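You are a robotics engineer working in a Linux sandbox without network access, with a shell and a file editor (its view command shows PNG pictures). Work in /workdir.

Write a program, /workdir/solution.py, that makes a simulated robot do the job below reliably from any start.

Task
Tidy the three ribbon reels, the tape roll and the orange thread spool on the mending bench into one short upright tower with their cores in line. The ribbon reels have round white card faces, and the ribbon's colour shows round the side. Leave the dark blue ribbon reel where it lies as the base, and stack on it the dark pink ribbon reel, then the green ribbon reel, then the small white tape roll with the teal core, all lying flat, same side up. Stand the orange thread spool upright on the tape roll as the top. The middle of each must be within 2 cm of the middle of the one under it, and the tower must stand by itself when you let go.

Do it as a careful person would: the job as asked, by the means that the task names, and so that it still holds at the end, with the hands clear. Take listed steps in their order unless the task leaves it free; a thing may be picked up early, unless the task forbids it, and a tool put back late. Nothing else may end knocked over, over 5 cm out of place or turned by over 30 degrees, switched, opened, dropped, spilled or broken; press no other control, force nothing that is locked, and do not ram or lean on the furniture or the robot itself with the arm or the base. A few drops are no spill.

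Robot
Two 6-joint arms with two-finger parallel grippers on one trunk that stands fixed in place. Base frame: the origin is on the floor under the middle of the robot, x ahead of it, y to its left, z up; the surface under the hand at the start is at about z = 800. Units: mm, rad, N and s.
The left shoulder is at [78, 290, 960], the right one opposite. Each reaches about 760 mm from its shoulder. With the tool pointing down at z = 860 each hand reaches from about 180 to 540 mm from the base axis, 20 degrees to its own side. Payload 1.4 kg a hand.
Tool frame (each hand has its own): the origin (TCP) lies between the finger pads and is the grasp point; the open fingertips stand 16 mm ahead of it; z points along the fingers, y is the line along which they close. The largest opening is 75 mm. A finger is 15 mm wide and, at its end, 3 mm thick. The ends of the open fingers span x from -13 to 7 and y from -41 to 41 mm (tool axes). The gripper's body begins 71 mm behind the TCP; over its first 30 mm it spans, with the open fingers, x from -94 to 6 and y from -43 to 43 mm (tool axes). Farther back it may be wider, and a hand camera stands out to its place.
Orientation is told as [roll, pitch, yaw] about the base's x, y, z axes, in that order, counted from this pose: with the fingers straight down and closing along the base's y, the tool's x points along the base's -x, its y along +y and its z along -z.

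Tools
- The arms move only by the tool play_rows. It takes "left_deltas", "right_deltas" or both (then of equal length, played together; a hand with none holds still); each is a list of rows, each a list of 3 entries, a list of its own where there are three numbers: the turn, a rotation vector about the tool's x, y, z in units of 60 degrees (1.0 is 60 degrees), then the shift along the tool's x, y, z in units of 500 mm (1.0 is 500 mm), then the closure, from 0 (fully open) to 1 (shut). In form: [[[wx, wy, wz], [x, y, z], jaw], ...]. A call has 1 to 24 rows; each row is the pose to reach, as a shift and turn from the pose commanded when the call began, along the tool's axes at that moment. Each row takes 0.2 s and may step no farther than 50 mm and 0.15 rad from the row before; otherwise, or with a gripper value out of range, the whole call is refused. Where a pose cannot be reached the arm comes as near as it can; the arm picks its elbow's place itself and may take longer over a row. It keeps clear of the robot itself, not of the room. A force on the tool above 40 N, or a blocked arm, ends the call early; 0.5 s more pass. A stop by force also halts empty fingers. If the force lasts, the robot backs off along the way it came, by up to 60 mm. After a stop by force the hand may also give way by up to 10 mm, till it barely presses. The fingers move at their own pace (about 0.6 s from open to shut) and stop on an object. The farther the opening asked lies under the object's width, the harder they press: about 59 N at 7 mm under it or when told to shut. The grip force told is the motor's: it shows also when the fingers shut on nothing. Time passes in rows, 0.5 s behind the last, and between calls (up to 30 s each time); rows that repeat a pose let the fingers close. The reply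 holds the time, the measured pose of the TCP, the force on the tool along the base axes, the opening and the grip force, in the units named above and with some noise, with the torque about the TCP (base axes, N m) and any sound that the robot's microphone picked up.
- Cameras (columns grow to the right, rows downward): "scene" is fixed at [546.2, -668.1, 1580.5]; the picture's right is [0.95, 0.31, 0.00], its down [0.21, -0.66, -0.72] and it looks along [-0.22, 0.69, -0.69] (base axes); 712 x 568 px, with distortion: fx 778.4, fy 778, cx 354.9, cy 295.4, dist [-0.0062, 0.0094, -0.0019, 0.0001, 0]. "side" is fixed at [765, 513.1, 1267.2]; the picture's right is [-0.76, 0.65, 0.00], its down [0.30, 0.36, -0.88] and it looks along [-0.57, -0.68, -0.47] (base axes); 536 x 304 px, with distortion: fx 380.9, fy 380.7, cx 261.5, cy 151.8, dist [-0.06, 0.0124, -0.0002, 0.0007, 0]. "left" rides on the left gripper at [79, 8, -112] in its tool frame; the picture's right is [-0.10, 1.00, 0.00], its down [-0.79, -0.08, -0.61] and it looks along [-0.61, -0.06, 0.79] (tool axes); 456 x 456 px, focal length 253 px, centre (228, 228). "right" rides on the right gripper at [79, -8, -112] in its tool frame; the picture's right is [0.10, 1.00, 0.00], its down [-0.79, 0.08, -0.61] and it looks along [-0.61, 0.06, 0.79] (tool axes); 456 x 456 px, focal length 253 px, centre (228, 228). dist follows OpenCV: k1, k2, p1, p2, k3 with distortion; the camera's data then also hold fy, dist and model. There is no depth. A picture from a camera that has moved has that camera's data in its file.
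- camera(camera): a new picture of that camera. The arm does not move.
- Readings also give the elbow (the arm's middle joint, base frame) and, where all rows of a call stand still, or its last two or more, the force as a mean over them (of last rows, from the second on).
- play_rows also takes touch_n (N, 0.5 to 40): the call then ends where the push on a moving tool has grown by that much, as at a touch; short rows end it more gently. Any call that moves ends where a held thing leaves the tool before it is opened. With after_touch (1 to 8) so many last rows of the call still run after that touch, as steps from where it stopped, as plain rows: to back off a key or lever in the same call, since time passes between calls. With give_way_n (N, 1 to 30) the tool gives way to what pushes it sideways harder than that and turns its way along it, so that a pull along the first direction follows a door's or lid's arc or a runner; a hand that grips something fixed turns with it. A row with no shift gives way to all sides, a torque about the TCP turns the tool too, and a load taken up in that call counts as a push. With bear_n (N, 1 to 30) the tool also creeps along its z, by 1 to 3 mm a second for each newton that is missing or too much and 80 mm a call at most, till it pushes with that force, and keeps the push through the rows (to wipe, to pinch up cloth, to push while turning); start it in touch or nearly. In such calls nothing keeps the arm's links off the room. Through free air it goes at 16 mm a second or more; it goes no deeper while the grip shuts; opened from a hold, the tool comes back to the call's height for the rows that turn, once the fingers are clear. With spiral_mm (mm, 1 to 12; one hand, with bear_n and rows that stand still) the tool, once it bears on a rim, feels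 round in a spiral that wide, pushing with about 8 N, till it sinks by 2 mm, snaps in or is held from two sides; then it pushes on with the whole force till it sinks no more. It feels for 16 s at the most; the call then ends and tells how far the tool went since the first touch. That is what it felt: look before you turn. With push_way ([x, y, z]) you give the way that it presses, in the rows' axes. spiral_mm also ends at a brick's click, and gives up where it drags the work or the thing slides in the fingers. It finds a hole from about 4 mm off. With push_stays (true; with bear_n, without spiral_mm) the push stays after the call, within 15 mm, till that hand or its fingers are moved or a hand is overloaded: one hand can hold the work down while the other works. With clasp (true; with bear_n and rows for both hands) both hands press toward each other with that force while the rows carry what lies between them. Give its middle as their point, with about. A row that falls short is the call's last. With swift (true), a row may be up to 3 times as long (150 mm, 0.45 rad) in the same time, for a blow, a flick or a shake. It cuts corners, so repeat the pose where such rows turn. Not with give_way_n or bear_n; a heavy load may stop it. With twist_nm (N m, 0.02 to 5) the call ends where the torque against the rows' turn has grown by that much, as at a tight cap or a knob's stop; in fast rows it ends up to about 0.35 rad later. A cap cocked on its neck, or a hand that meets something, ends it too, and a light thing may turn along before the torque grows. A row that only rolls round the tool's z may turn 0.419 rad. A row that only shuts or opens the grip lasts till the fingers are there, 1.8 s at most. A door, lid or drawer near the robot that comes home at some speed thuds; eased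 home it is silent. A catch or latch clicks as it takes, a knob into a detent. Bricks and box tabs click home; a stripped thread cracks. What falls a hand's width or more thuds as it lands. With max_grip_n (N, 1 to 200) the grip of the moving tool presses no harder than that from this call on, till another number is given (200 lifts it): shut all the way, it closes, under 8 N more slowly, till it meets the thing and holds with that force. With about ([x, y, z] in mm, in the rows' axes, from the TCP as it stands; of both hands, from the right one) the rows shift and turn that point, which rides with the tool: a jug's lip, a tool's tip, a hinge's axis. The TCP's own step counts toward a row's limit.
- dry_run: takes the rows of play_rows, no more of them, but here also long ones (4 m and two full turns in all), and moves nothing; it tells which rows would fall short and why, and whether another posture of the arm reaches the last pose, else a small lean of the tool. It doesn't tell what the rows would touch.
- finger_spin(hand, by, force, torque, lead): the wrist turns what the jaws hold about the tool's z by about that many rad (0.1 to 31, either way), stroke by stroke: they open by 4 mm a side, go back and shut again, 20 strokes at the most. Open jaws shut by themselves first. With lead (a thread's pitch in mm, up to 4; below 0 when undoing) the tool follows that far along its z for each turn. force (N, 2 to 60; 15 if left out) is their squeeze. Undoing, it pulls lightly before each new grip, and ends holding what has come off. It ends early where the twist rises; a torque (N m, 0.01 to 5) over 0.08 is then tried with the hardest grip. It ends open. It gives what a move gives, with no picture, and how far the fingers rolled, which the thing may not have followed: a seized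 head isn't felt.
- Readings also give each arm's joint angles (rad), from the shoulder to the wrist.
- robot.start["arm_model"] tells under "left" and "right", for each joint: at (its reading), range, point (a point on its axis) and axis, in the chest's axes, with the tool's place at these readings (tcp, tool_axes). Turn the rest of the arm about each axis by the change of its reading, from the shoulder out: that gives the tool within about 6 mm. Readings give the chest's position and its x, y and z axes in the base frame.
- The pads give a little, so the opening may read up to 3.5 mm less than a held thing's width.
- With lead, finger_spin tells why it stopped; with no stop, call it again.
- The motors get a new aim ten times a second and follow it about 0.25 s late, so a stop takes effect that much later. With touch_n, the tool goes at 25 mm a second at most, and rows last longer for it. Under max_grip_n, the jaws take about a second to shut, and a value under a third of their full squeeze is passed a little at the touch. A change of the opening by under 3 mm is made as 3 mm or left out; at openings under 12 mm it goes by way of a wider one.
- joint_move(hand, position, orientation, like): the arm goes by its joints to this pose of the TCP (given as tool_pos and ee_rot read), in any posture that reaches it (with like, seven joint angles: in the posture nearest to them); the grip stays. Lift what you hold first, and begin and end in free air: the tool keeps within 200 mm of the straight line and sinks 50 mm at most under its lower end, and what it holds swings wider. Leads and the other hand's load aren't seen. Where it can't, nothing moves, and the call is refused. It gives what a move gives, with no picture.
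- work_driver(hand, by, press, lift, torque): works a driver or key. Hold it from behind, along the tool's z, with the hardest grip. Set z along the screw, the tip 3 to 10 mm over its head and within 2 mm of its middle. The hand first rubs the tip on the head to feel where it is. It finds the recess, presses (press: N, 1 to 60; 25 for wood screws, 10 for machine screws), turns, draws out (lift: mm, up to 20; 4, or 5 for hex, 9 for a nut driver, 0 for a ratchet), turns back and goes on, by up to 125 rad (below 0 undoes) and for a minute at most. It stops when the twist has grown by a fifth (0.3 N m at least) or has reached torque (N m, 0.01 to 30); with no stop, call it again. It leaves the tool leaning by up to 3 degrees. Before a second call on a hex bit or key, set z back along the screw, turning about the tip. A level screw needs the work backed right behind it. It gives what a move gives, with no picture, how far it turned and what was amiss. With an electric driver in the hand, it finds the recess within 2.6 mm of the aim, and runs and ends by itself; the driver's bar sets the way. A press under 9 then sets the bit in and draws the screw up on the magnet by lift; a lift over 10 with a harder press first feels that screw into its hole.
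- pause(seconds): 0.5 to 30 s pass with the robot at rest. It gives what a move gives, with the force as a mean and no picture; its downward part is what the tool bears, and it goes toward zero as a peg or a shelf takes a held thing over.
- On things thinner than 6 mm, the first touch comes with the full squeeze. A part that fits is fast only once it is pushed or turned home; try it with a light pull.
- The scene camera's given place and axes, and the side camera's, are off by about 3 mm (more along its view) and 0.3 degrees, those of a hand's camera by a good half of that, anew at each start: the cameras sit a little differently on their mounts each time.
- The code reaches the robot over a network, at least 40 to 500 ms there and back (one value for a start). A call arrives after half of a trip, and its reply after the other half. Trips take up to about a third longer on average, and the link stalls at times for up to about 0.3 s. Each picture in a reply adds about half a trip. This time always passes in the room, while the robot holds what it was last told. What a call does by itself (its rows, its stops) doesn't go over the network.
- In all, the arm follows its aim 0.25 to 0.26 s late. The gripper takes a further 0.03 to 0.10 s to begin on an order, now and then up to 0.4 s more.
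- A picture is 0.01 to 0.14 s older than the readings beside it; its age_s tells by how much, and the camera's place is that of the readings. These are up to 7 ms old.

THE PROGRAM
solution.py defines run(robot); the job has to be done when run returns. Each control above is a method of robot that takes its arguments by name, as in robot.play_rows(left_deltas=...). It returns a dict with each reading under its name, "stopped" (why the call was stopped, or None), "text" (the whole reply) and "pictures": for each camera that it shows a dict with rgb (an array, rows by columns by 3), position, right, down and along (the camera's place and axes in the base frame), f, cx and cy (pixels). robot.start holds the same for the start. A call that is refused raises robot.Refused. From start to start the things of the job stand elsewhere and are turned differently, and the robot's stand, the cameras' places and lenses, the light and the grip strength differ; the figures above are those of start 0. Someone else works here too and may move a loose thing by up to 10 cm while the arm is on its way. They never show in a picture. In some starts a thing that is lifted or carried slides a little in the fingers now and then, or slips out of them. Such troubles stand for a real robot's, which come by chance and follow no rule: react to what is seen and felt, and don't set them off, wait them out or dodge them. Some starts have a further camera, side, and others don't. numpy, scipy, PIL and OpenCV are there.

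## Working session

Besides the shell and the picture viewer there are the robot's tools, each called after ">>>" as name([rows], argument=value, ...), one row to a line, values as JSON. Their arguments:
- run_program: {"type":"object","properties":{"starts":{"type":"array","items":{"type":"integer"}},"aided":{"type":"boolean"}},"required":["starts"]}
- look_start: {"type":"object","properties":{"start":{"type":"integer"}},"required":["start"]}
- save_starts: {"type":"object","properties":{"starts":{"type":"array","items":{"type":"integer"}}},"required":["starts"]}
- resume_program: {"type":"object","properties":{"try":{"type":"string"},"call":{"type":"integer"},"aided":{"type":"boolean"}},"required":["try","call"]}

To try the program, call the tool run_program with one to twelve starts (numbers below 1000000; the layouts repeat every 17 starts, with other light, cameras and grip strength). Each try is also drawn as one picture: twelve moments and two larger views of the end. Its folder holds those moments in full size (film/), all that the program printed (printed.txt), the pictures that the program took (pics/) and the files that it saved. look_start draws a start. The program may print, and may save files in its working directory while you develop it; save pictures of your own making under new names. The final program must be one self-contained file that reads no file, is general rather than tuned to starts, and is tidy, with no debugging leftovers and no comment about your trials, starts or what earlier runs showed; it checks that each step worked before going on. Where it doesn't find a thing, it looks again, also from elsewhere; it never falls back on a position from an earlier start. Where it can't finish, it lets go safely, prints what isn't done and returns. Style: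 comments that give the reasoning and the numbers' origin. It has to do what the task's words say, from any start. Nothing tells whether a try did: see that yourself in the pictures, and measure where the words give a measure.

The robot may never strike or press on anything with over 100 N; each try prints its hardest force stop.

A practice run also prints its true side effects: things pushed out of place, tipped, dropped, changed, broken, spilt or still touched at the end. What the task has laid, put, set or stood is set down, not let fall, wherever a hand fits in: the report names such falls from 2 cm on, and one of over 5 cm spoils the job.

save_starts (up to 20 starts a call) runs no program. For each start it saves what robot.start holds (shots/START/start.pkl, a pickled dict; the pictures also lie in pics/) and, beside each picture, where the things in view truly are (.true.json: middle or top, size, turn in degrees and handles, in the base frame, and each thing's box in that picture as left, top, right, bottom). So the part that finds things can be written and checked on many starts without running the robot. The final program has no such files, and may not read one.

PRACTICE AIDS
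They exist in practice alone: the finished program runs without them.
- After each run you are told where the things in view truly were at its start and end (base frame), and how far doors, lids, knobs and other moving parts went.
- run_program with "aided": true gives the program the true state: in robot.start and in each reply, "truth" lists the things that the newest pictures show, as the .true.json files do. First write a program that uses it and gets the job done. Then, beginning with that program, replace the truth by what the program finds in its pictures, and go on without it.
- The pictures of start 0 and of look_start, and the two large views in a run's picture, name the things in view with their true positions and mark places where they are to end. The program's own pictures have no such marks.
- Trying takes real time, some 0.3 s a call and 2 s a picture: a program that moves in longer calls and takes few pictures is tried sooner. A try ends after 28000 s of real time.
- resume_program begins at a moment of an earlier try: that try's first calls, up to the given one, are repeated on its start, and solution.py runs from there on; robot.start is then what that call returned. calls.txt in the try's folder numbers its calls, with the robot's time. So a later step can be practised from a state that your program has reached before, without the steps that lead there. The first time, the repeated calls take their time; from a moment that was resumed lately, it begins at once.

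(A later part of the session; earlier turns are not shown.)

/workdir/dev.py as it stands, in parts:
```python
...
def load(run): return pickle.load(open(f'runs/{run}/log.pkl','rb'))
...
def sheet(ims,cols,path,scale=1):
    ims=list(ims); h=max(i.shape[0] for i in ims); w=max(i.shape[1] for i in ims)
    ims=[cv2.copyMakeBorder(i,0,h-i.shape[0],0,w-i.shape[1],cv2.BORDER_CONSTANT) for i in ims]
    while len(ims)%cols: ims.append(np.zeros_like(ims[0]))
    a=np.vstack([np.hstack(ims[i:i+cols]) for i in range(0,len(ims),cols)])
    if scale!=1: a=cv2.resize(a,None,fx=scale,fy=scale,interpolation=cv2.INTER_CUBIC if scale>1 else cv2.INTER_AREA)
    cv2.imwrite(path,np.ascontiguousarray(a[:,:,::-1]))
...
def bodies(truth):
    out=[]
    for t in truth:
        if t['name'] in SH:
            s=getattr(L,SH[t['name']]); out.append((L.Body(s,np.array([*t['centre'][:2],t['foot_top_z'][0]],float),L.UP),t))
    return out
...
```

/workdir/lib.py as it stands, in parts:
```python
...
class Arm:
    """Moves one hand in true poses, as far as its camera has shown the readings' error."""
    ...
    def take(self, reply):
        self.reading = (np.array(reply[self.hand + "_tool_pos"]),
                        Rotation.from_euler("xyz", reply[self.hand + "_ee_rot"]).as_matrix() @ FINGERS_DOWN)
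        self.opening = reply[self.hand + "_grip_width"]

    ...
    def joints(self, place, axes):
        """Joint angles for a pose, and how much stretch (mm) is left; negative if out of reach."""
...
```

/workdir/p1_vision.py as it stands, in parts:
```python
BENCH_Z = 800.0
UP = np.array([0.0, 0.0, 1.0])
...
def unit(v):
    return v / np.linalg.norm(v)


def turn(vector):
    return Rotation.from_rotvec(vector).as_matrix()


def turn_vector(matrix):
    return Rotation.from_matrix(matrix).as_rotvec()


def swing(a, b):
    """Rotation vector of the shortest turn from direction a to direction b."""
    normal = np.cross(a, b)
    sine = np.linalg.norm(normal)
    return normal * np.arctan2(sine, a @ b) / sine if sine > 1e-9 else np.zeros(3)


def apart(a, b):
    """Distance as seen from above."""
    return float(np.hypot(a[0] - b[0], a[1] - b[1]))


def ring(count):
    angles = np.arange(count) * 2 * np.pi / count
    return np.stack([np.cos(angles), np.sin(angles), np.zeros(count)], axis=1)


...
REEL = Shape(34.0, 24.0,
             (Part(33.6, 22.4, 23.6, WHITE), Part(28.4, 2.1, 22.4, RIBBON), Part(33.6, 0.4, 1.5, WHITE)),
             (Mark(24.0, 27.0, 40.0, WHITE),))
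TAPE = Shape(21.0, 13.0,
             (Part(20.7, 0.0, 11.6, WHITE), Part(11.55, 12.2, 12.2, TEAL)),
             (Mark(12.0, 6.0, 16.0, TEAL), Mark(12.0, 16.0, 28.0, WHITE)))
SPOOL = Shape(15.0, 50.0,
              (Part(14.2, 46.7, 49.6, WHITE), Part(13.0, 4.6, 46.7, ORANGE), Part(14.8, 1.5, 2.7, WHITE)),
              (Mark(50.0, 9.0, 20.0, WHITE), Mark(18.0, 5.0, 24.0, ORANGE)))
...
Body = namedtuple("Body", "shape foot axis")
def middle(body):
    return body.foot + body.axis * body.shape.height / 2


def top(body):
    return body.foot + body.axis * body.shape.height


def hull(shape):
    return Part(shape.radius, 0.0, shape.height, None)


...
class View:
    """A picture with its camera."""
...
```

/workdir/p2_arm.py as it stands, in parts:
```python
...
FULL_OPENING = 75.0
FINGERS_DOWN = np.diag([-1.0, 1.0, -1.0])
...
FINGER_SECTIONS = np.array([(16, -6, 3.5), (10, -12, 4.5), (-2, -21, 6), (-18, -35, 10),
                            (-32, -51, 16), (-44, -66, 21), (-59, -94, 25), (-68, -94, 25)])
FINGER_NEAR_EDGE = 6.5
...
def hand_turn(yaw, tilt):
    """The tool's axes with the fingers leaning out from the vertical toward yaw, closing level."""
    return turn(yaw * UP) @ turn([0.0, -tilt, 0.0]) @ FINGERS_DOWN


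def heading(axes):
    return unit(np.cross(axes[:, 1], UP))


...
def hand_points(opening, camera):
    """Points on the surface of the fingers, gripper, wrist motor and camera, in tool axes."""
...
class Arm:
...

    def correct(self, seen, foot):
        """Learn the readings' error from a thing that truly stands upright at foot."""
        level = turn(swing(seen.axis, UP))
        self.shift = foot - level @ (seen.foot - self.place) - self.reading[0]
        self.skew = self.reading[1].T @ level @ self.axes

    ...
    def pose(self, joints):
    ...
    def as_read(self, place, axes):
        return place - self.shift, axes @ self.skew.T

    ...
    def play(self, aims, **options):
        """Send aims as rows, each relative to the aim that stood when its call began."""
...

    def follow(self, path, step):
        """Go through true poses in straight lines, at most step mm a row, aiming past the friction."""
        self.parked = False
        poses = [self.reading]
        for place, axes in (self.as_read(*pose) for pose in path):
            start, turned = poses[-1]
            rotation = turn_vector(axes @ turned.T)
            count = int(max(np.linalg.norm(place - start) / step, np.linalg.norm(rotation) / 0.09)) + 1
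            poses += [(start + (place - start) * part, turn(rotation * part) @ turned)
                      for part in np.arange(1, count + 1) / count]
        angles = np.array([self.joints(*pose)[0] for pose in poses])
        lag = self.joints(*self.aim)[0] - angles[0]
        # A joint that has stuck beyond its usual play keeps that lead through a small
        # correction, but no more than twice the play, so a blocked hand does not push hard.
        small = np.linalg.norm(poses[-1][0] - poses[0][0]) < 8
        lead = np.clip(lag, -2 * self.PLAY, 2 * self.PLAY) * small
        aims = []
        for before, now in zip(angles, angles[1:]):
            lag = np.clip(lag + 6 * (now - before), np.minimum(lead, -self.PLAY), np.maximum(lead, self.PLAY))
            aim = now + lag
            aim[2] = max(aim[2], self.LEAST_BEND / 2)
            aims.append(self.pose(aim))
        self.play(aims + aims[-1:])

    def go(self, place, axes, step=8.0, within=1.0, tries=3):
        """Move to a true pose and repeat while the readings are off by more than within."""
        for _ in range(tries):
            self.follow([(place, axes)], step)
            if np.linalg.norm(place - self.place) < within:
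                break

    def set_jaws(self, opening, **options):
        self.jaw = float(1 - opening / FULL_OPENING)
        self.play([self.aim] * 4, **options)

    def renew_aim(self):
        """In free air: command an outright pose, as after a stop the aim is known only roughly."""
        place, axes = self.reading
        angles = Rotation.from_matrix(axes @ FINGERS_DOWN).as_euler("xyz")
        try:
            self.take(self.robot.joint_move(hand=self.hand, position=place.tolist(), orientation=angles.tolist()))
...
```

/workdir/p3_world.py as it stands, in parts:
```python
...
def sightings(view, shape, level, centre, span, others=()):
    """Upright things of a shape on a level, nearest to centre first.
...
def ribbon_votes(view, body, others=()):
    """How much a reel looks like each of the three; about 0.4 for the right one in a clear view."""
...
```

```bash
cd /workdir && tail -42 runs/005_start0/out.txt | cut -c1-200; echo; cat runs/005_start2/out.txt | cut -c1-200 | grep -v '\[\]$'
```

```text
      #80 left [([569.0, 60.0, 878.0], 0)]
  held off [ 0.8  0.  -0.3] lean [-0.5  0.4  0. ] sup 96 47 w 40.6
  release at [ 0.8 -1.2  0.7]
      #83 left [([570.0, 61.0, 860.0], 0), ([570.0, 60.0, 878.0], 0)]
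  placed [ 1.5 -2.6  1.2] sup 73 35
      #84 scene []
survey {'blue reel': [572.0, 59.0, 800.0], 'pink reel': [571.0, 60.0, 824.0], 'green reel': [569.0, 59.0, 848.0], 'tape roll': [571.0, 57.0, 872.0], 'spool': [526.0, -28.0, 800.0]} missing [] wall 645
PLAN spool left cost 1.3 tilt 35.0
      #86 left []
  see spool off [ -3.2 -10.5   1.7] lean [ 0.7  0.3 -0. ] sup 95 79
      #89 left []
  see spool off [ 1.6  0.9 -0.2] lean [-0.1  0.1  0. ] sup 98 80
  over [-2.7  1.4 -4.4]
      #92 left []
  see spool off [0.2 1.  1.3] lean [ 0.2 -0.1  0. ] sup 95 78
  over [ 0.  -0.  -3.3]
      #94 left []
  see spool off [ 1.4 -0.5 -0.8] lean [ 0.2 -0.1  0. ] sup 89 75
  at [0.1 0.7 5.1]
      #96 left []
  see spool off [ 0.1 -0.2 -0.1] lean [ 0.1  0.2 -0. ] sup 88 74
  at [-0.8  1.5 -2.1]
      #98 left []
  see spool off [-0.1 -2.3  1. ] lean [ 0.1  0.  -0. ] sup 82 69
  at [-2.1  1.7 -5. ]
CRASH Traceback (most recent call last):
  File "solution.py", line 1136, in run
    try: _run(W())
         ~~~~^^^^^
  File "solution.py", line 1099, in run
    Job(robot).build()
    ~~~~~~~~~~~~~~~~^^
  File "solution.py", line 1092, in build
    self.transfer(name)
    ~~~~~~~~~~~~~^^^^^^
  File "solution.py", line 1081, in transfer
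    self.pick(plan.arm, name, plan.pick_axes)
    ~~~~~~~~~^^^^^^^^^^^^^^^^^^^^^^^^^^^^^^^^
  File "solution.py", line 1020, in pick
    raise Setback(f"the fingers did not get down beside the {name}")
<run_path>.Setback: the fingers did not get down beside the spool


survey {'blue reel': [612.0, -84.0, 800.0], 'pink reel': [437.0, -90.0, 800.0], 'green reel': [394.0, 212.0, 800.0], 'tape roll': [563.0, 193.0, 800.0], 'spool': [535.0, -52.0, 800.0]} missing [] wall
PLAN pink reel right cost 0.4 tilt 35.0
  see pink reel off [0.3 4.9 4.1] lean [-3.8 -0.5  0. ] sup 94 118
  see pink reel off [-0.3  1.4  0.2] lean [-0.1  0.1  0. ] sup 97 126
  over [ 0.3 -0.6  0.2]
  see pink reel off [-0.2  1.3 -0.6] lean [-0.1  0.1  0. ] sup 95 122
  at [-2.8 -0.9 -1.4]
  see pink reel off [-0.6 -0.3  1. ] lean [-0.2 -0.1  0. ] sup 95 121
  at [3.  1.4 0. ]
  see pink reel off [ 1.2 -2.  -0.3] lean [ 0.2 -0.   0. ] sup 93 118
  at [-2.3  1.2 -2.8]
      #20 right [([428.0, -98.0, 834.0], 0)]
  held off [ 0.1  1.4 -0.1] lean [ 0.  -0.1  0. ] sup 83 101 w 66.3
      #22 right [([600.0, -89.0, 872.0], 1)]
  held off [ 0.6  0.2 -0.3] lean [ 0.2 -0.2  0. ] sup 79 95 w 66.3
  see blue reel off [ 1.5 -3.9  0.6] lean [-0.   0.7  0. ] sup 100 102
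      #25 right [([609.0, -90.0, 852.0], 1)]
  held off [ 0.4  0.3 -0.2] lean [-0.3  0.4  0. ] sup 81 92 w 66.3
  see blue reel off [-0.1  1.3  1.4] lean [-0.2  0.1  0. ] sup 100 96
      #28 right [([612.0, -88.0, 836.0], 0)]
  held off [ 0. -0.  0.] lean [-0.1 -0.2  0. ] sup 86 84 w 66.3
  release at [ 1.9 -0.3 -1.2]
  placed [-0.2 -2.6 -0.7] sup 92 91
survey {'blue reel': [612.0, -84.0, 800.0], 'pink reel': [612.0, -87.0, 824.0], 'green reel': [393.0, 201.0, 800.0], 'tape roll': [564.0, 181.0, 800.0], 'spool': [534.0, -52.0, 800.0]} missing [] wall
PLAN green reel right cost 0.4 tilt 35.0
  see green reel off [-2.7 10.5  2.7] lean [ 0.1 -0.5  0. ] sup 100 126
  see green reel off [0.  0.1 0.3] lean [-0.2  0.   0. ] sup 99 130
  over [ 0.5 -0.7  1.1]
  see green reel off [-1.8  2.1  0.1] lean [-0.2  0.1  0. ] sup 99 131
  at [-0.3 -1.5  3.7]
  see green reel off [-0.6  0.8  0.1] lean [-0.1  0.1  0. ] sup 97 130
  at [ 0.4 -0.6 -2.2]
  see green reel off [ 0.4 -0.   0.7] lean [-0.  -0.2  0. ] sup 99 132
  at [-0.6  0.2 -2.7]
      #48 right [([386.0, 197.0, 829.0], 1)]
  held off [-0.2  0.3 -1.4] lean [ 0.7 -0.2  0. ] sup 98 131 w 66.0
      #51 right [([599.0, -93.0, 902.0], 1)]
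  held off [ 0.1  0.  -0.1] lean [ 0.2 -0.1  0. ] sup 94 114 w 66.0
  see pink reel off [ -4.   -3.8 -21.3] lean [-1.4  1.1  0. ] sup 89 58
      #54 right [([614.0, -88.0, 836.0], 0), ([601.0, -97.0, 860.0], 1)]
  held off [ 0.  -0.2  0.1] lean [ 1.  -0.8  0. ] sup 92 105 w 66.0
  see pink reel off [ 3.1  4.2 -3. ] lean [ 0.6  1.3 -0. ] sup 86 32
      #57 right [([626.0, -82.0, 836.0], 0), ([614.0, -91.0, 860.0], 0)]
  held off [-1.2 -0.6  0.4] lean [ 1.2 -2.7  0. ] sup 96 116 w 66.0
  release at [ 6.2  0.9 17.8]
      #60 right [([615.0, -91.0, 860.0], 0)]
  placed [ 3.3 -3.9  0.2] sup 54 55
survey {'blue reel': [612.0, -84.0, 800.0], 'pink reel': [612.0, -87.0, 824.0], 'green reel': [615.0, -90.0, 848.0], 'tape roll': [564.0, 181.0, 800.0], 'spool': [534.0, -68.0, 800.0]} missing [] wall
CRASH Traceback (most recent call last):
  File "solution.py", line 1136, in run
    try: _run(W())
         ~~~~^^^^^
  File "solution.py", line 1099, in run
    Job(robot).build()
    ~~~~~~~~~~~~~~~~^^
  File "solution.py", line 1092, in build
    self.transfer(name)
    ~~~~~~~~~~~~~^^^^^^
  File "solution.py", line 1077, in transfer
    note("PLAN", name, plan.arm.hand, "cost", float(plan.cost), "tilt", np.degrees(np.arccos(-plan.pick_axes[2, 2])))
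                       ^^^^^^^^
AttributeError: 'NoneType' object has no attribute 'arm'
```

```bash
cd /workdir && cat runs/005_start5/out.txt | cut -c1-200 | grep -v '\[\]$' | tail -62
```

```text
PLAN green reel left cost 0.0 tilt 25.0
  see green reel off [-6.   1.4 -4.2] lean [-1. -1.  0.] sup 100 121
  see green reel off [-0.5 -1.5  0.4] lean [ 0.1 -0.1  0. ] sup 100 124
  over [-0.1  1.1 -0.9]
  see green reel off [-0.4 -0.2 -0. ] lean [-0.1 -0.   0. ] sup 99 123
  over [-0.1 -0.9  0. ]
  see green reel off [ 1.8  2.  -0.4] lean [ 0.1  0.  -0. ] sup 98 126
  at [-0.3 -1.4  1.4]
      #48 left [([436.0, 155.0, 835.0], 1)]
  held off [-0.9 -1.4  0.4] lean [-0.2 -0.5  0. ] sup 95 120 w 65.2
      #50 left [([332.0, 45.0, 892.0], 0)]
  held off [ 0.3 -0.4 -0.3] lean [ 0.2 -0.2  0. ] sup 91 95 w 65.2
  see pink reel off [-3.9  3.2  2.3] lean [ 0.7 -0.2  0. ] sup 96 52
      #53 left [([335.0, 44.0, 876.0], 0)]
  held off [ 0.1 -0.1 -0.1] lean [ 0.   0.1 -0. ] sup 92 91 w 65.2
  see pink reel off [1.2 1.3 0.3] lean [ 0.   0.5 -0. ] sup 96 49
      #56 left [([339.0, 41.0, 862.0], 0)]
  held off [ 0.1 -0.2 -0.1] lean [ 0.2  0.1 -0. ] sup 94 80 w 65.2
  release at [ 0.7 -0.2 -1. ]
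      #59 left [([339.0, 41.0, 860.0], 0)]
  placed [-0.9  0.8 -1.8] sup 100 83
survey {'blue reel': [347.0, 40.0, 800.0], 'pink reel': [346.0, 41.0, 824.0], 'green reel': [345.0, 42.0, 848.0], 'tape roll': [422.0, 244.0, 800.0], 'spool': [511.0, -85.0, 800.0]} missing [] wall 68
PLAN tape roll left cost 0.0 tilt 25.0
  see tape roll off [-5.3 -3.2 -2.1] lean [-0.7 -1.5  0. ] sup 100 75
  see tape roll off [-0.8 -0.5  0.1] lean [-0.1  0.4  0. ] sup 100 75
  over [-0.1  0.3 -1. ]
  see tape roll off [-0.4  0.3  0.1] lean [ 0.1  0.1 -0. ] sup 99 74
  at [-1.7 -1.  -1. ]
      #70 left [([406.0, 241.0, 830.0], 0)]
  held off [-1.3 -0.9  0.6] lean [-0.1 -0.3  0. ] sup 97 73 w 40.8
      #72 left [([332.0, 44.0, 911.0], 1)]
  held off [-0.5  0.6  0.2] lean [ 0.2  0.5 -0. ] sup 87 48 w 40.4
  see green reel off [-3.9  3.4  0.3] lean [ 1.  -0.1  0. ] sup 100 68
      #75 left [([335.0, 43.0, 891.0], 1)]
  held off [ 0.3 -0.3 -0.4] lean [-0.1 -0.1  0. ] sup 88 45 w 40.4
  see green reel off [1.3 1.6 0.7] lean [-0.   0.5  0. ] sup 100 64
      #78 left [([339.0, 40.0, 860.0], 0), ([338.0, 41.0, 878.0], 0)]
  held off [ 0. -0.  0.] lean [-0.5 -0.4  0. ] sup 100 43 w 40.4
  release at [-0.   0.4 -0.3]
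  placed [ 0.2 -0.4 -0.9] sup 100 37
survey {'blue reel': [347.0, 40.0, 800.0], 'pink reel': [346.0, 41.0, 824.0], 'green reel': [345.0, 42.0, 848.0], 'tape roll': [345.0, 42.0, 872.0], 'spool': [511.0, -85.0, 800.0]} missing [] wall 683
PLAN spool right cost 0.0 tilt 25.0
  see spool off [-3.5  6.2  3.9] lean [-1.   2.6  0. ] sup 98 79
  see spool off [0.8 0.2 1.3] lean [-0.2  0.4  0. ] sup 99 81
  over [-1.3  0.3 -3.7]
  see spool off [ 2.1 -0.4 -1.3] lean [ 0.3 -0.5  0. ] sup 80 66
  at [-2.6  0.4  2.2]
  see spool off [ 0.2 -0.5 -0. ] lean [ 0.2 -0.1  0. ] sup 94 77
  at [-0.7  0.3 -0.4]
      #98 right [([499.0, -90.0, 847.0], 0)]
  held off [-0.8  0.2  0.1] lean [ 0.3 -0.6  0. ] sup 83 68 w 29.1
      #100 right [([340.0, 23.0, 939.0], 1)]
  held off [0.1 0.  0.1] lean [ 0.3  0.  -0. ] sup 74 54 w 29.1
  see green reel off [-9.7  6.6  4.2] lean [-0.1 -0.8  0. ] sup 97 66
      #103 right [([338.0, 36.0, 925.0], 0)]
  held off [-0.  0.  0.] lean [-0.3  0.1  0. ] sup 77 53 w 29.1
  see green reel off [-0.7  1.  -0.3] lean [-0.  -0.1  0. ] sup 99 67
      #105 right [([339.0, 41.0, 878.0], 0), ([340.0, 39.0, 910.0], 1)]
  held off [ 0.   0.1 -0.1] lean [-0.  -0.1  0. ] sup 77 50 w 29.1
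  release at [-0.3 -0.4 -0.6]
      #108 right [([340.0, 39.0, 910.0], 0)]
  placed [ 0.6 -2.6  0.3] sup 100 63
```

```bash
cd /workdir && cat > t7.py <<'E'
from dev import *
import sys
from scipy.spatial.transform import Rotation as Ro
class R:
    def __init__(s,st): s.start=st
def moves(run):
    log=load(run); arms={h:L.Arm(R(log[0][2]),h) for h in('left','right')}
    out=[]
    for i,(n,k,r) in enumerate(log[1:],1):
        if n=='joint_move':
            a=arms[k['hand']]; a.take(r); a.aim=(np.array(k['position']),Ro.from_euler('xyz',k['orientation']).as_matrix()@L.FINGERS_DOWN)
        if n=='play_rows':
            h='left' if 'left_deltas' in k else 'right'; a=arms[h]
            q0=a.joints(*a.reading)[0]; a0=a.joints(*a.aim)[0]; p,ax=a.aim
            aims=[(p+ax@np.array(t)*500,ax@L.turn(np.array(w)*np.radians(60))) for w,t,j in k[h+'_deltas']]
            a.aim=aims[-1]; a.take(r)
            out.append((i,h,q0,a0,np.array([a.joints(*x)[0] for x in aims]),a.joints(*a.reading)[0],a.reading[0]-a.aim[0]))
    return out
if __name__=='__main__':
  np.set_printoptions(precision=1,suppress=True,linewidth=220,formatter={'float':lambda x:'%6.1f'%x})
  for run in sys.argv[1:]:
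    for i,h,q0,a0,A,q1,e in moves(run):
        if i>int(__import__('os').environ.get('FROM',0)): print(i,h[0],len(A),'daim',np.clip((A[-1]-a0)[:4]*1e3,-99,99),'dq',np.clip((q1-q0)[:4]*1e3,-99,99),'lag',(A[-1]-q1)*1e3)
E
FROM=38 python t7.py 005_start0; python t7.py 005_start2 | head -22
```

```text
40 l 2 daim [  -6.7   16.3   -4.5   -5.8] dq [  -3.1    0.3   -5.9   -7.8] lag [  -3.7    8.9   -3.7   -9.3    2.8    7.1]
42 l 4 daim [   0.0    0.0    0.0    0.0] dq [   0.5    0.5   -1.6    1.1] lag [  -4.2    8.5   -2.0  -10.4    2.5    6.7]
43 l 6 daim [  -1.4   99.0  -27.2   99.0] dq [  -5.2   99.0  -20.5   99.0] lag [  -0.4    5.4   -8.7    1.9    5.2    0.3]
45 l 19 daim [  99.0  -99.0  -99.0   99.0] dq [  99.0  -99.0  -99.0   99.0] lag [   3.7  -14.1  -11.5    1.0    6.8    4.6]
47 l 6 daim [   6.8  -71.0  -57.2    8.4] dq [   6.8  -70.0  -50.8    6.1] lag [   3.7  -15.1  -17.9    3.4   -4.1    6.0]
48 l 2 daim [   0.2   -5.6   -8.5  -14.0] dq [   0.2   -8.6  -16.9   -6.0] lag [   3.7  -12.2   -9.5   -4.7   -6.2    3.5]
50 l 5 daim [ -10.7  -17.7   49.0  -57.7] dq [  -5.0  -17.8   32.5  -51.6] lag [  -2.0  -12.1    7.0  -10.8    1.4   -5.1]
51 l 2 daim [   7.0   -2.6  -10.2   -3.8] dq [   2.6   -3.4   -1.2   -2.2] lag [   2.4  -11.3   -2.0  -12.4   -3.9   -5.6]
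53 l 4 daim [   0.0    0.0    0.0    0.0] dq [   0.7   -0.0    0.1   -0.5] lag [   1.7  -11.2   -2.1  -11.9   -1.5   -4.9]
54 l 8 daim [ -10.7   99.0  -12.7   99.0] dq [  -4.8   80.1  -10.7   99.0] lag [  -4.2   16.7   -4.1    0.1    5.4    2.7]
57 l 13 daim [  99.0   99.0   99.0  -99.0] dq [  99.0   99.0   99.0  -99.0] lag [   2.2   12.2    9.4   -8.7   -3.9   -4.2]
59 l 8 daim [ -32.5  -99.0  -28.0  -99.0] dq [ -27.4  -99.0   -7.0  -99.0] lag [  -2.9  -12.2  -11.7   -4.6    4.5    2.5]
61 l 2 daim [  -4.2   -0.3   25.8   -9.6] dq [  -3.3    0.1    7.9   -5.9] lag [  -3.7  -12.6    6.3   -8.3    6.0    8.5]
62 l 2 daim [  -0.2   -0.4  -15.7   -1.3] dq [  -1.9   -3.0   -3.2   -1.8] lag [  -2.1  -10.0   -6.3   -7.8    2.6    2.9]
64 l 5 daim [   6.6  -62.3   -6.9  -59.2] dq [   4.8  -55.2    0.6  -58.9] lag [  -0.2  -17.1  -13.8   -8.2    1.0   -3.3]
66 l 2 daim [   4.9   -3.9   26.3  -12.9] dq [   1.7   -5.7   12.3  -16.0] lag [   2.9  -15.3    0.1   -5.1    1.1   -5.3]
68 l 2 daim [  -2.8   20.3  -13.5   -2.6] dq [  -1.7    0.9  -10.7    6.6] lag [   1.9    4.1   -2.7  -14.3   -3.0   -2.0]
70 l 4 daim [   0.0    0.0    0.0    0.0] dq [   1.2   -0.6   -0.3   -9.3] lag [   0.7    4.8   -2.3   -5.0   -1.6   -2.6]
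71 l 6 daim [  -5.0   81.0    5.3   90.4] dq [  -2.0   72.2    4.5   83.7] lag [  -2.3   13.6   -1.6    1.7    2.4    3.5]
73 l 15 daim [ -99.0  -99.0  -99.0   99.0] dq [ -99.0  -99.0  -99.0   99.0] lag [  -2.3  -12.5   -5.6    0.6    5.4    9.0]
75 l 6 daim [  -3.3  -35.3   37.4  -71.6] dq [  -3.3  -35.2   29.9  -60.5] lag [  -2.3  -12.5    1.9  -10.5   -4.2    2.9]
76 l 2 daim [   7.0   -3.0  -17.0   -3.5] dq [   2.6   -3.5   -7.2   -7.6] lag [   2.2  -12.0   -7.9   -6.4   -6.2   -6.2]
78 l 5 daim [   3.9  -19.4   39.4  -50.1] dq [   3.5  -23.0   18.1  -46.2] lag [   2.6   -8.4   13.3  -10.4   -4.7   -3.1]
79 l 2 daim [  -6.4    8.0    4.8   -3.4] dq [  -2.8    1.9    3.5   -4.0] lag [  -1.0   -2.3   14.6   -9.9   -4.8    4.8]
81 l 4 daim [   0.0    0.0    0.0    0.0] dq [   0.1   -0.8    2.2   -3.0] lag [  -1.1   -1.6   12.4   -6.9   -4.8    4.9]
82 l 6 daim [  -6.3   65.8  -36.5   84.5] dq [  -2.1   47.4  -12.7   67.5] lag [  -5.3   16.9  -11.3   10.2    3.4    8.2]
85 l 10 daim [ -99.0   41.2   99.0  -99.0] dq [ -99.0   66.2   99.0  -99.0] lag [  -1.8   -8.2   -0.9    1.4    4.9    5.3]
87 l 4 daim [ -12.7  -44.9  -18.7  -51.2] dq [ -11.4  -38.6  -14.6  -51.5] lag [  -3.1  -14.4   -5.1    1.8    3.5    5.1]
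88 l 2 daim [   2.5   -4.9   17.0   14.0] dq [   3.1   -7.9   12.7    6.8] lag [  -3.7  -11.4   -0.8    9.0    2.0    3.4]
90 l 2 daim [  -0.4   -0.3  -21.5    2.7] dq [  -2.9   -5.8  -21.7   15.2] lag [  -1.2   -5.9   -0.7   -3.5   -1.0   -4.4]
91 l 2 daim [   7.2   20.9   17.0  -16.0] dq [   5.1    3.7   11.9  -15.9] lag [   0.9   11.3    4.5   -3.5    4.2    0.0]
93 l 9 daim [  16.5  -99.0  -27.7  -99.0] dq [  15.8  -98.0   -9.3  -99.0] lag [   1.6  -19.0  -13.9    1.3   -3.6   -3.6]
95 l 2 daim [   2.2  -15.6  -13.2   14.6] dq [   2.2  -17.4   -9.6    9.0] lag [   1.7  -17.2  -17.5    7.0   -4.3    0.9]
97 l 2 daim [  -7.2   28.6   20.1  -21.9] dq [  -3.7    0.1    9.6  -13.2] lag [  -1.8   11.3   -7.0   -1.8   -3.1   -4.7]
4 l 23 daim [  99.0   99.0   99.0  -99.0] dq [  99.0   99.0   99.0  -99.0] lag [   6.1   -9.1  -10.1   -4.5   -7.7   -6.0]
6 r 24 daim [  99.0  -51.2   99.0  -99.0] dq [  99.0  -43.7   99.0  -99.0] lag [  -0.4   -8.7  -11.0   -6.3    2.0    0.3]
7 r 5 daim [  81.2  -93.1  -25.0  -99.0] dq [  76.2  -92.8  -30.0  -99.0] lag [   4.6   -9.1   -6.0  -11.0   -2.7   -1.0]
9 r 6 daim [ -38.3  -94.0   51.7  -99.0] dq [ -32.4  -91.9   40.5  -99.0] lag [  -1.2  -11.1    5.3  -10.9    3.9   -7.0]
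10 r 2 daim [   7.0   -1.6  -17.0   -3.9] dq [   4.0   -2.4   -5.8   -3.0] lag [   1.7  -10.3   -5.9  -11.8    4.4   -4.9]
12 r 7 daim [   4.4  -98.5    1.9  -95.7] dq [   3.0  -99.0    4.8  -97.9] lag [   3.1   -8.7   -8.8   -9.6   -3.6   -6.6]
14 r 2 daim [   2.8   -1.6   -2.2   -9.5] dq [   5.8   -2.0   -4.5  -17.2] lag [   0.2   -8.3   -6.6   -2.0   -1.3   -1.2]
16 r 2 daim [  -9.3   23.2   18.7   19.7] dq [  -6.9    1.5    9.0    9.1] lag [  -2.2   13.4    3.1    8.7    4.3    0.2]
18 r 4 daim [   0.0    0.0    0.0    0.0] dq [   0.1    2.4    2.4    0.9] lag [  -2.3   11.0    0.7    7.8    1.0    1.1]
19 r 6 daim [   2.3   88.2   19.7   70.1] dq [   0.0   85.1   13.0   77.9] lag [  -0.0   14.2    7.5   -0.0   -4.0   -3.6]
21 r 19 daim [ -99.0  -99.0  -99.0   99.0] dq [ -99.0  -99.0  -99.0   99.0] lag [  -2.8   -8.5   -3.4    0.3   -3.9   -6.8]
23 r 6 daim [  -6.7  -29.6   45.7  -84.4] dq [  -6.2  -26.9   39.2  -73.8] lag [  -3.3  -11.3    3.1  -10.2    0.7    5.9]
24 r 2 daim [   1.6   -1.8  -17.0   -3.2] dq [   0.4   -7.6  -18.2   -1.2] lag [  -2.0   -5.4    4.3  -12.2   -1.1    5.2]
26 r 4 daim [   7.5  -36.0  -15.6  -18.9] dq [   5.4  -36.2  -14.6  -14.7] lag [   0.1   -5.3    3.3  -16.4   -0.1   -5.1]
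27 r 2 daim [  -7.0   19.0   17.0   -7.0] dq [  -5.5    1.8   15.1  -21.5] lag [  -1.3   12.0    5.2   -1.9    0.6   -4.1]
29 r 4 daim [   0.0    0.0    0.0    0.0] dq [   0.3   -0.8   -2.0    2.3] lag [  -1.6   12.8    7.2   -4.2    0.6   -5.4]
30 r 8 daim [  -2.6   97.0   27.1   85.7] dq [  -0.9   91.3   27.1   73.9] lag [  -3.3   18.5    7.2    7.6    3.6    1.3]
34 r 24 daim [  99.0   -0.7   -1.1   -4.9] dq [  99.0   28.9   10.2    0.7] lag [   2.4  -11.0   -4.0    1.9   -0.5    2.7]
35 r 3 daim [  24.2  -20.9  -38.7   17.2] dq [  23.5  -19.6  -35.4   16.7] lag [   3.2  -12.4   -7.3    2.4    0.3    5.2]
37 r 7 daim [  13.4  -99.0  -99.0  -25.4] dq [  14.7  -99.0  -99.0  -19.5] lag [   1.9  -13.3  -10.1   -3.5   -1.8   -6.5]
38 r 2 daim [  -7.0   -3.8   -1.6   14.0] dq [  -3.3   -1.9   -1.7    2.2] lag [  -1.8  -15.2  -10.0    8.3    1.8   -1.7]
40 r 7 daim [   6.7  -78.3  -35.7  -61.3] dq [   3.1  -78.3  -39.8  -41.3] lag [   1.8  -15.2   -5.9  -11.7    1.8    5.9]
```

```bash
cd /workdir && cp p3_world.py old_p3.txt && cp p4_plan.py old_p4.txt && cp p5_task.py old_p5.txt && python - <<'E'
s=open('p2_arm.py').read()
a=s.index('    def follow(self'); b=s.index('    def set_jaws')
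s=s[:a]+'''    def follow(self, path, step):
        """Go through true poses in straight lines, at most step mm a row, aiming past the friction."""
        self.parked = False
        poses = [self.reading]
        for place, axes in (self.as_read(*pose) for pose in path):
            start, turned = poses[-1]
            rotation = turn_vector(axes @ turned.T)
            count = int(max(np.linalg.norm(place - start) / step, np.linalg.norm(rotation) / 0.09)) + 1
            # Even a tiny move takes a few rows: joints that reverse at a jerk overshoot.
            count = max(count, 4 // len(path))
            poses += [(start + (place - start) * part, turn(rotation * part) @ turned)
                      for part in np.arange(1, count + 1) / count]
        angles = np.array([self.joints(*pose)[0] for pose in poses])
        lag = self.joints(*self.aim)[0] - angles[0]
        # Friction grows with reach, so a joint that trails beyond its usual play keeps that lead
        # through a short move; but no more than twice the play, so a blocked hand does not push hard.
        lead = np.clip(lag, -2 * self.PLAY, 2 * self.PLAY) * (len(path) == 1)
        aims = []
        for before, now in zip(angles, angles[1:]):
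            lag = np.clip(lag + 5 * (now - before), np.minimum(lead, -self.PLAY), np.maximum(lead, self.PLAY))
            aim = now + lag
            aim[2] = max(aim[2], self.LEAST_BEND / 2)
            aims.append(self.pose(aim))
        self.play(aims + aims[-1:])

    def go(self, place, axes):
        self.follow([(place, axes)], 6.0)

    def miss(self, place):
        """How far the hand is beyond place: ahead, across the fingers and upward."""
        return (self.place - place) @ approach_frame(self.axes)

    def settle(self, place, axes, leeway):
        """Tell whether the hand is within leeway of place; if not, mend only what is off.

        Each needless reversal of a joint would add an error of its own.
        """
        miss = self.miss(place)
        if np.all(np.abs(miss) <= leeway):
            return True
        near_enough = np.linalg.norm(turn_vector(axes @ self.axes.T)) < 0.025
        mend = miss * (np.abs(miss) > 0.6 * np.asarray(leeway))
        self.go(self.place - approach_frame(self.axes) @ mend, self.axes if near_enough else axes)
        return False

'''+s[b:]
s=s.replace('''def heading(axes):
    return unit(np.cross(axes[:, 1], UP))
''','''def approach_frame(axes):
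    """Columns: ahead, across the fingers, and upward between them."""
    ahead = unit(np.cross(axes[:, 1], UP))
    return np.column_stack([ahead, axes[:, 1], np.cross(ahead, axes[:, 1])])
''')
s=s.replace('''    def correct(self, seen, foot):
        """Learn the readings' error from a thing that truly stands upright at foot."""
        level = turn(swing(seen.axis, UP))
        self.shift = foot - level @ (seen.foot - self.place) - self.reading[0]
''','''    def correct(self, seen, truly):
        """Learn the readings' error from how the hand camera has seen a body."""
        level = turn(swing(seen.axis, truly.axis))
        self.shift = truly.foot - level @ (seen.foot - self.place) - self.reading[0]
''')
open('p2_arm.py','w').write(s)
E
cat > p4_plan.py <<'E'
# ---------------------------------------------------------------- choosing grips and ways

# ahead: how far in front of the TCP the thing's core crosses the fingers. tips: height of the
# fingertips over the thing's underside. opening: the jaws before and after the grip. leeway: how
# far off in depth and height the hand may shut. A reel is held by its upper rim, which then lies at
# the TCP; the low tape roll only reaches the fingers' ends; the spool is held just above its middle.
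# The second choices, nearer the fingertips, are for things far away or close to the sewing machine.
Grip = namedtuple("Grip", "ahead tips opening leeway cost")
GRIPS = {REEL: (Grip(2.0, 4.5, FULL_OPENING, 3.2, 0), Grip(10.0, 4.5, FULL_OPENING, 2.5, 8)),
         TAPE: (Grip(11.0, 2.5, 62.0, 2.2, 0),),
         SPOOL: (Grip(0.0, 16.0, 56.0, 4.5, 0), Grip(8.0, 20.0, 46.0, 2.8, 6))}
# Firm for things of a few grams, yet gentle on card.
GRIP_FORCE = 12.0
# Heights over the final pose from which the hand first looks before a grip and a set-down.
LOOK_HEIGHT, OFFER_HEIGHT = 65.0, 35.0
# The hand leans outward: that lengthens its reach, keeps the gripper's body off the sewing
# machine and shows the camera the ribbon. Beyond 55 degrees the camera would touch the bench.
TILTS = np.radians(np.arange(20, 56, 5))
# A spool that has fallen over is taken from above, so that the hand is nearly level once it stands.
RIGHTING_TILTS = np.radians(np.arange(50, 91, 5))
# The least room that the hand must have beside everything that it is not to touch.
LEAST_ROOM = 4.0
# A second transfer is worth it where the direct one leaves only about 6 mm of room.
RELAY_COST = 14.0

# A hold is the thing as it sits in the fingers: a body in tool axes.
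Stance = namedtuple("Stance", "cost yaw")
Plan = namedtuple("Plan", "cost arm grip hold yaw")


def planned_hold(shape, grip, tilt):
    axes = hand_turn(0.0, tilt)
    tip_drop = -(axes @ [FINGER_NEAR_EDGE, 0, FINGER_SECTIONS[0, 0]])[2]
    foot = grip.ahead * axes[:, 2] * [1, 1, 0] - (grip.tips + tip_drop) * UP
    return Body(shape, axes.T @ foot, axes.T @ UP)


def hand_pose(hold, body, yaw, height=0.0):
    """The hand's pose, turned by yaw about the core, at which the hold coincides with body.

    With height: a pose on the way in, up and a little back, since the reach shrinks with height.
    """
    axes = turn(swing(UP, body.axis)) @ turn(yaw * UP) @ turn(swing(FINGERS_DOWN @ hold.axis, UP)) @ FINGERS_DOWN
    return raised(body.foot - axes @ hold.foot, axes, height), axes


def raised(place, axes, height):
    return place + approach_frame(axes) @ [-0.35 * height, 0, height]


def room(points, obstacles, wall):
    """Least distance from points to the obstacles and the sewing machine."""
    # The machine's bed is 46 mm high; above it only knobs come within 10 mm of its front.
    least = np.min(wall + 10 * (points[:, 2] > BENCH_Z + 55) - points[:, 0])
    for body in obstacles:
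        centre, (radius, half) = middle(body), extent(body)
        aside = np.linalg.norm(points[:, :2] - centre[:2], axis=1) - radius
        above = points[:, 2] - centre[2] - half
        gaps = np.hypot(np.maximum(aside, 0), np.maximum(above, 0)) + np.minimum(np.maximum(aside, above), 0)
        least = min(least, gaps.min())
    return least


def best_stance(arm, hold, opening, body, height, obstacles, wall):
    """The best turn of the hand about a body's core for coming down on it; None if there is none."""
    hand = hand_points(opening, arm.camera)
    bearing = arm.bearing(body.foot)
    widest = 60 if is_upright(body) else 180
    options = []
    for yaw in bearing + np.radians(np.arange(-widest, widest + 1, 10)):
        place, axes = hand_pose(hold, body, yaw)
        points = hand @ axes.T
        if abs(axes[2, 1]) > 0.5 or place[2] + points[:, 2].min() < BENCH_Z + 1:
            continue
        stops = np.linspace(place, raised(place, axes, height), 4)
        spare = min(arm.spare(stop, axes) for stop in stops[[0, -1]])
        if spare < 0:
            continue
        body_over_bench = place[2] + points[hand[:, 2] < -40, 2].min() - BENCH_Z
        gap = min(body_over_bench, room(np.vstack(stops[:, None] + points), obstacles, wall))
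        if gap >= LEAST_ROOM:
            askew = np.linalg.norm(swing(turn(bearing * UP)[:, 1], axes[:, 1]))
            options.append(Stance(max(0, 22 - gap) ** 2 / 20 + max(0, 22 - spare) ** 2 / 40 + 3 * askew ** 2, yaw))
    return min(options, default=None)


def stances(arms, body, height, obstacles, wall, tilts):
    """The best stance for every arm, grip and tilt that has one."""
    found = {(arm, grip, tilt): best_stance(arm, planned_hold(body.shape, grip, tilt), grip.opening,
                                            body, height, obstacles, wall)
             for arm in arms for grip in GRIPS[body.shape] for tilt in tilts}
    return {key: stance for key, stance in found.items() if stance}


def best_plan(shape, picks, places):
    """The cheapest hold that suits both ends. The thing stays level in it; being round, it may be turned."""
    return min((Plan(stance.cost + places[arm, grip, tilt].cost + grip.cost + 12 * (tilt - np.radians(25)) ** 2,
                     arm, grip, planned_hold(shape, grip, tilt), stance.yaw)
                for (arm, grip, tilt), stance in picks.items() if (arm, grip, tilt) in places),
               key=lambda plan: plan.cost, default=None)


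def way(arm, goal, goal_axes, load, obstacles, wall):
    """Poses from where the hand is to goal, rising only as far as needed to pass over things.

    load is what the hand holds, in tool axes, or None. A load is carried low, so that it takes
    no harm should it slip; the empty hand stays above anything that may be put in its way.
    """
    start, start_axes = arm.place, arm.axes
    points = hand_points(arm.opening, arm.camera)
    floor, margin = (20.0, 20.0) if load else (SPOOL.height + 10, 25.0)
    if load:
        rim = load.shape.radius * ring(16) @ turn(swing(UP, load.axis)).T
        points = np.vstack([points, load.foot, load.foot + rim, top(load) + rim])
    rotation = turn_vector(goal_axes @ start_axes.T)
    parts = np.linspace(0, 1, int(max(apart(start, goal) / 15, np.linalg.norm(rotation) / 0.08)) + 2)
    places = start + np.outer(parts, goal - start)
    turns = [turn(rotation * part) @ start_axes for part in parts]
    for place, axes in zip(places, turns):
        offsets = points @ axes.T
        lowest = BENCH_Z + floor - offsets[:, 2].min()
        place[2] = lowest if load else max(place[2], lowest)
        for body in obstacles:
            centre, (radius, half) = middle(body), extent(body)
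            over = np.linalg.norm((place + offsets - centre)[:, :2], axis=1) < radius + margin
            if over.any():
                place[2] = max(place[2], centre[2] + half + margin - offsets[over, 2].min())
    places[[0, -1], 2] = np.maximum(places[[0, -1], 2], [start[2], goal[2]])
    # Climb and sink at 45 degrees at most, so that the trailing arm cuts no corner.
    steps_between = np.abs(np.subtract.outer(range(len(parts)), range(len(parts))))
    places[:, 2] = np.max(places[:, 2] - 15 * steps_between, axis=1)
    for place, axes in zip(places, turns):
        inward = unit((arm.base - place) * [1, 1, 0])
        while apart(place, arm.base) > 350 and min(arm.spare(place, axes),
                                                   room(place + points @ axes.T, [], wall)) < 0:
            place += 3 * inward
    return list(zip(places, turns)) + [(goal, goal_axes)]


E
python - <<'E'
s=open('/workdir/p1_vision.py').read()
s=s.replace('''def hull(shape):''','''def is_upright(body):
    return body.axis[2] > np.cos(np.radians(6))


def extent(body):
    """Radius and half height of an upright cylinder round a body."""
    upright, lying = abs(body.axis[2]), np.hypot(*body.axis[:2])
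    radius, half = body.shape.radius, body.shape.height / 2
    return np.hypot(radius, half * lying), half * upright + radius * lying


def hull(shape):''')
open('/workdir/p1_vision.py','w').write(s)
E
cat > t8.py <<'E'
from dev import *
st=pickle.load(open(f'shots/9/start.pkl','rb'))
for c in ('scene','side'):
    v=L.View(st['pictures'][c]); bs=L.sightings(v,L.REEL,800.,L.BENCH_MIDDLE,L.BENCH_SPAN)
    for b in bs: print(c,b.foot,L.ribbon_votes(v,b,[x for x in bs if x is not b]))
print([(t['name'],t['centre']) for b,t in bodies(json.load(open(f'shots/9/pics/000_scene.true.json'))['things'])])
sheet([st['pictures']['scene']['rgb'][130:430,60:600],st['pictures']['side']['rgb']],2,'viz/a.png',1.5)
E
python t8.py
```

```text
scene [518.13 124.64 799.9 ] [ 0.25 -0.02 -0.21]
scene [ 359.05 -110.37  799.91] [-0.11  0.45 -0.21]
scene [386.7  182.74 799.91] [-0.26 -0.12  0.31]
side [518.66 121.53 799.99] [-0.64  0.44  0.26]
side [ 358.65 -115.8   799.97] [-0.01  0.43 -0.29]
side [387.25 179.7  799.99] [-0.3  -0.24  0.43]
[('ribbon reel', [356.0, -114.0, 812.0]), ('ribbon reel', [517.0, 123.0, 812.0]), ('ribbon reel', [385.0, 182.0, 812.0]), ('surgical tape roll', [606.0, 140.0, 806.0]), ('thread spool', [540.0, 41.0, 825.0])]
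```

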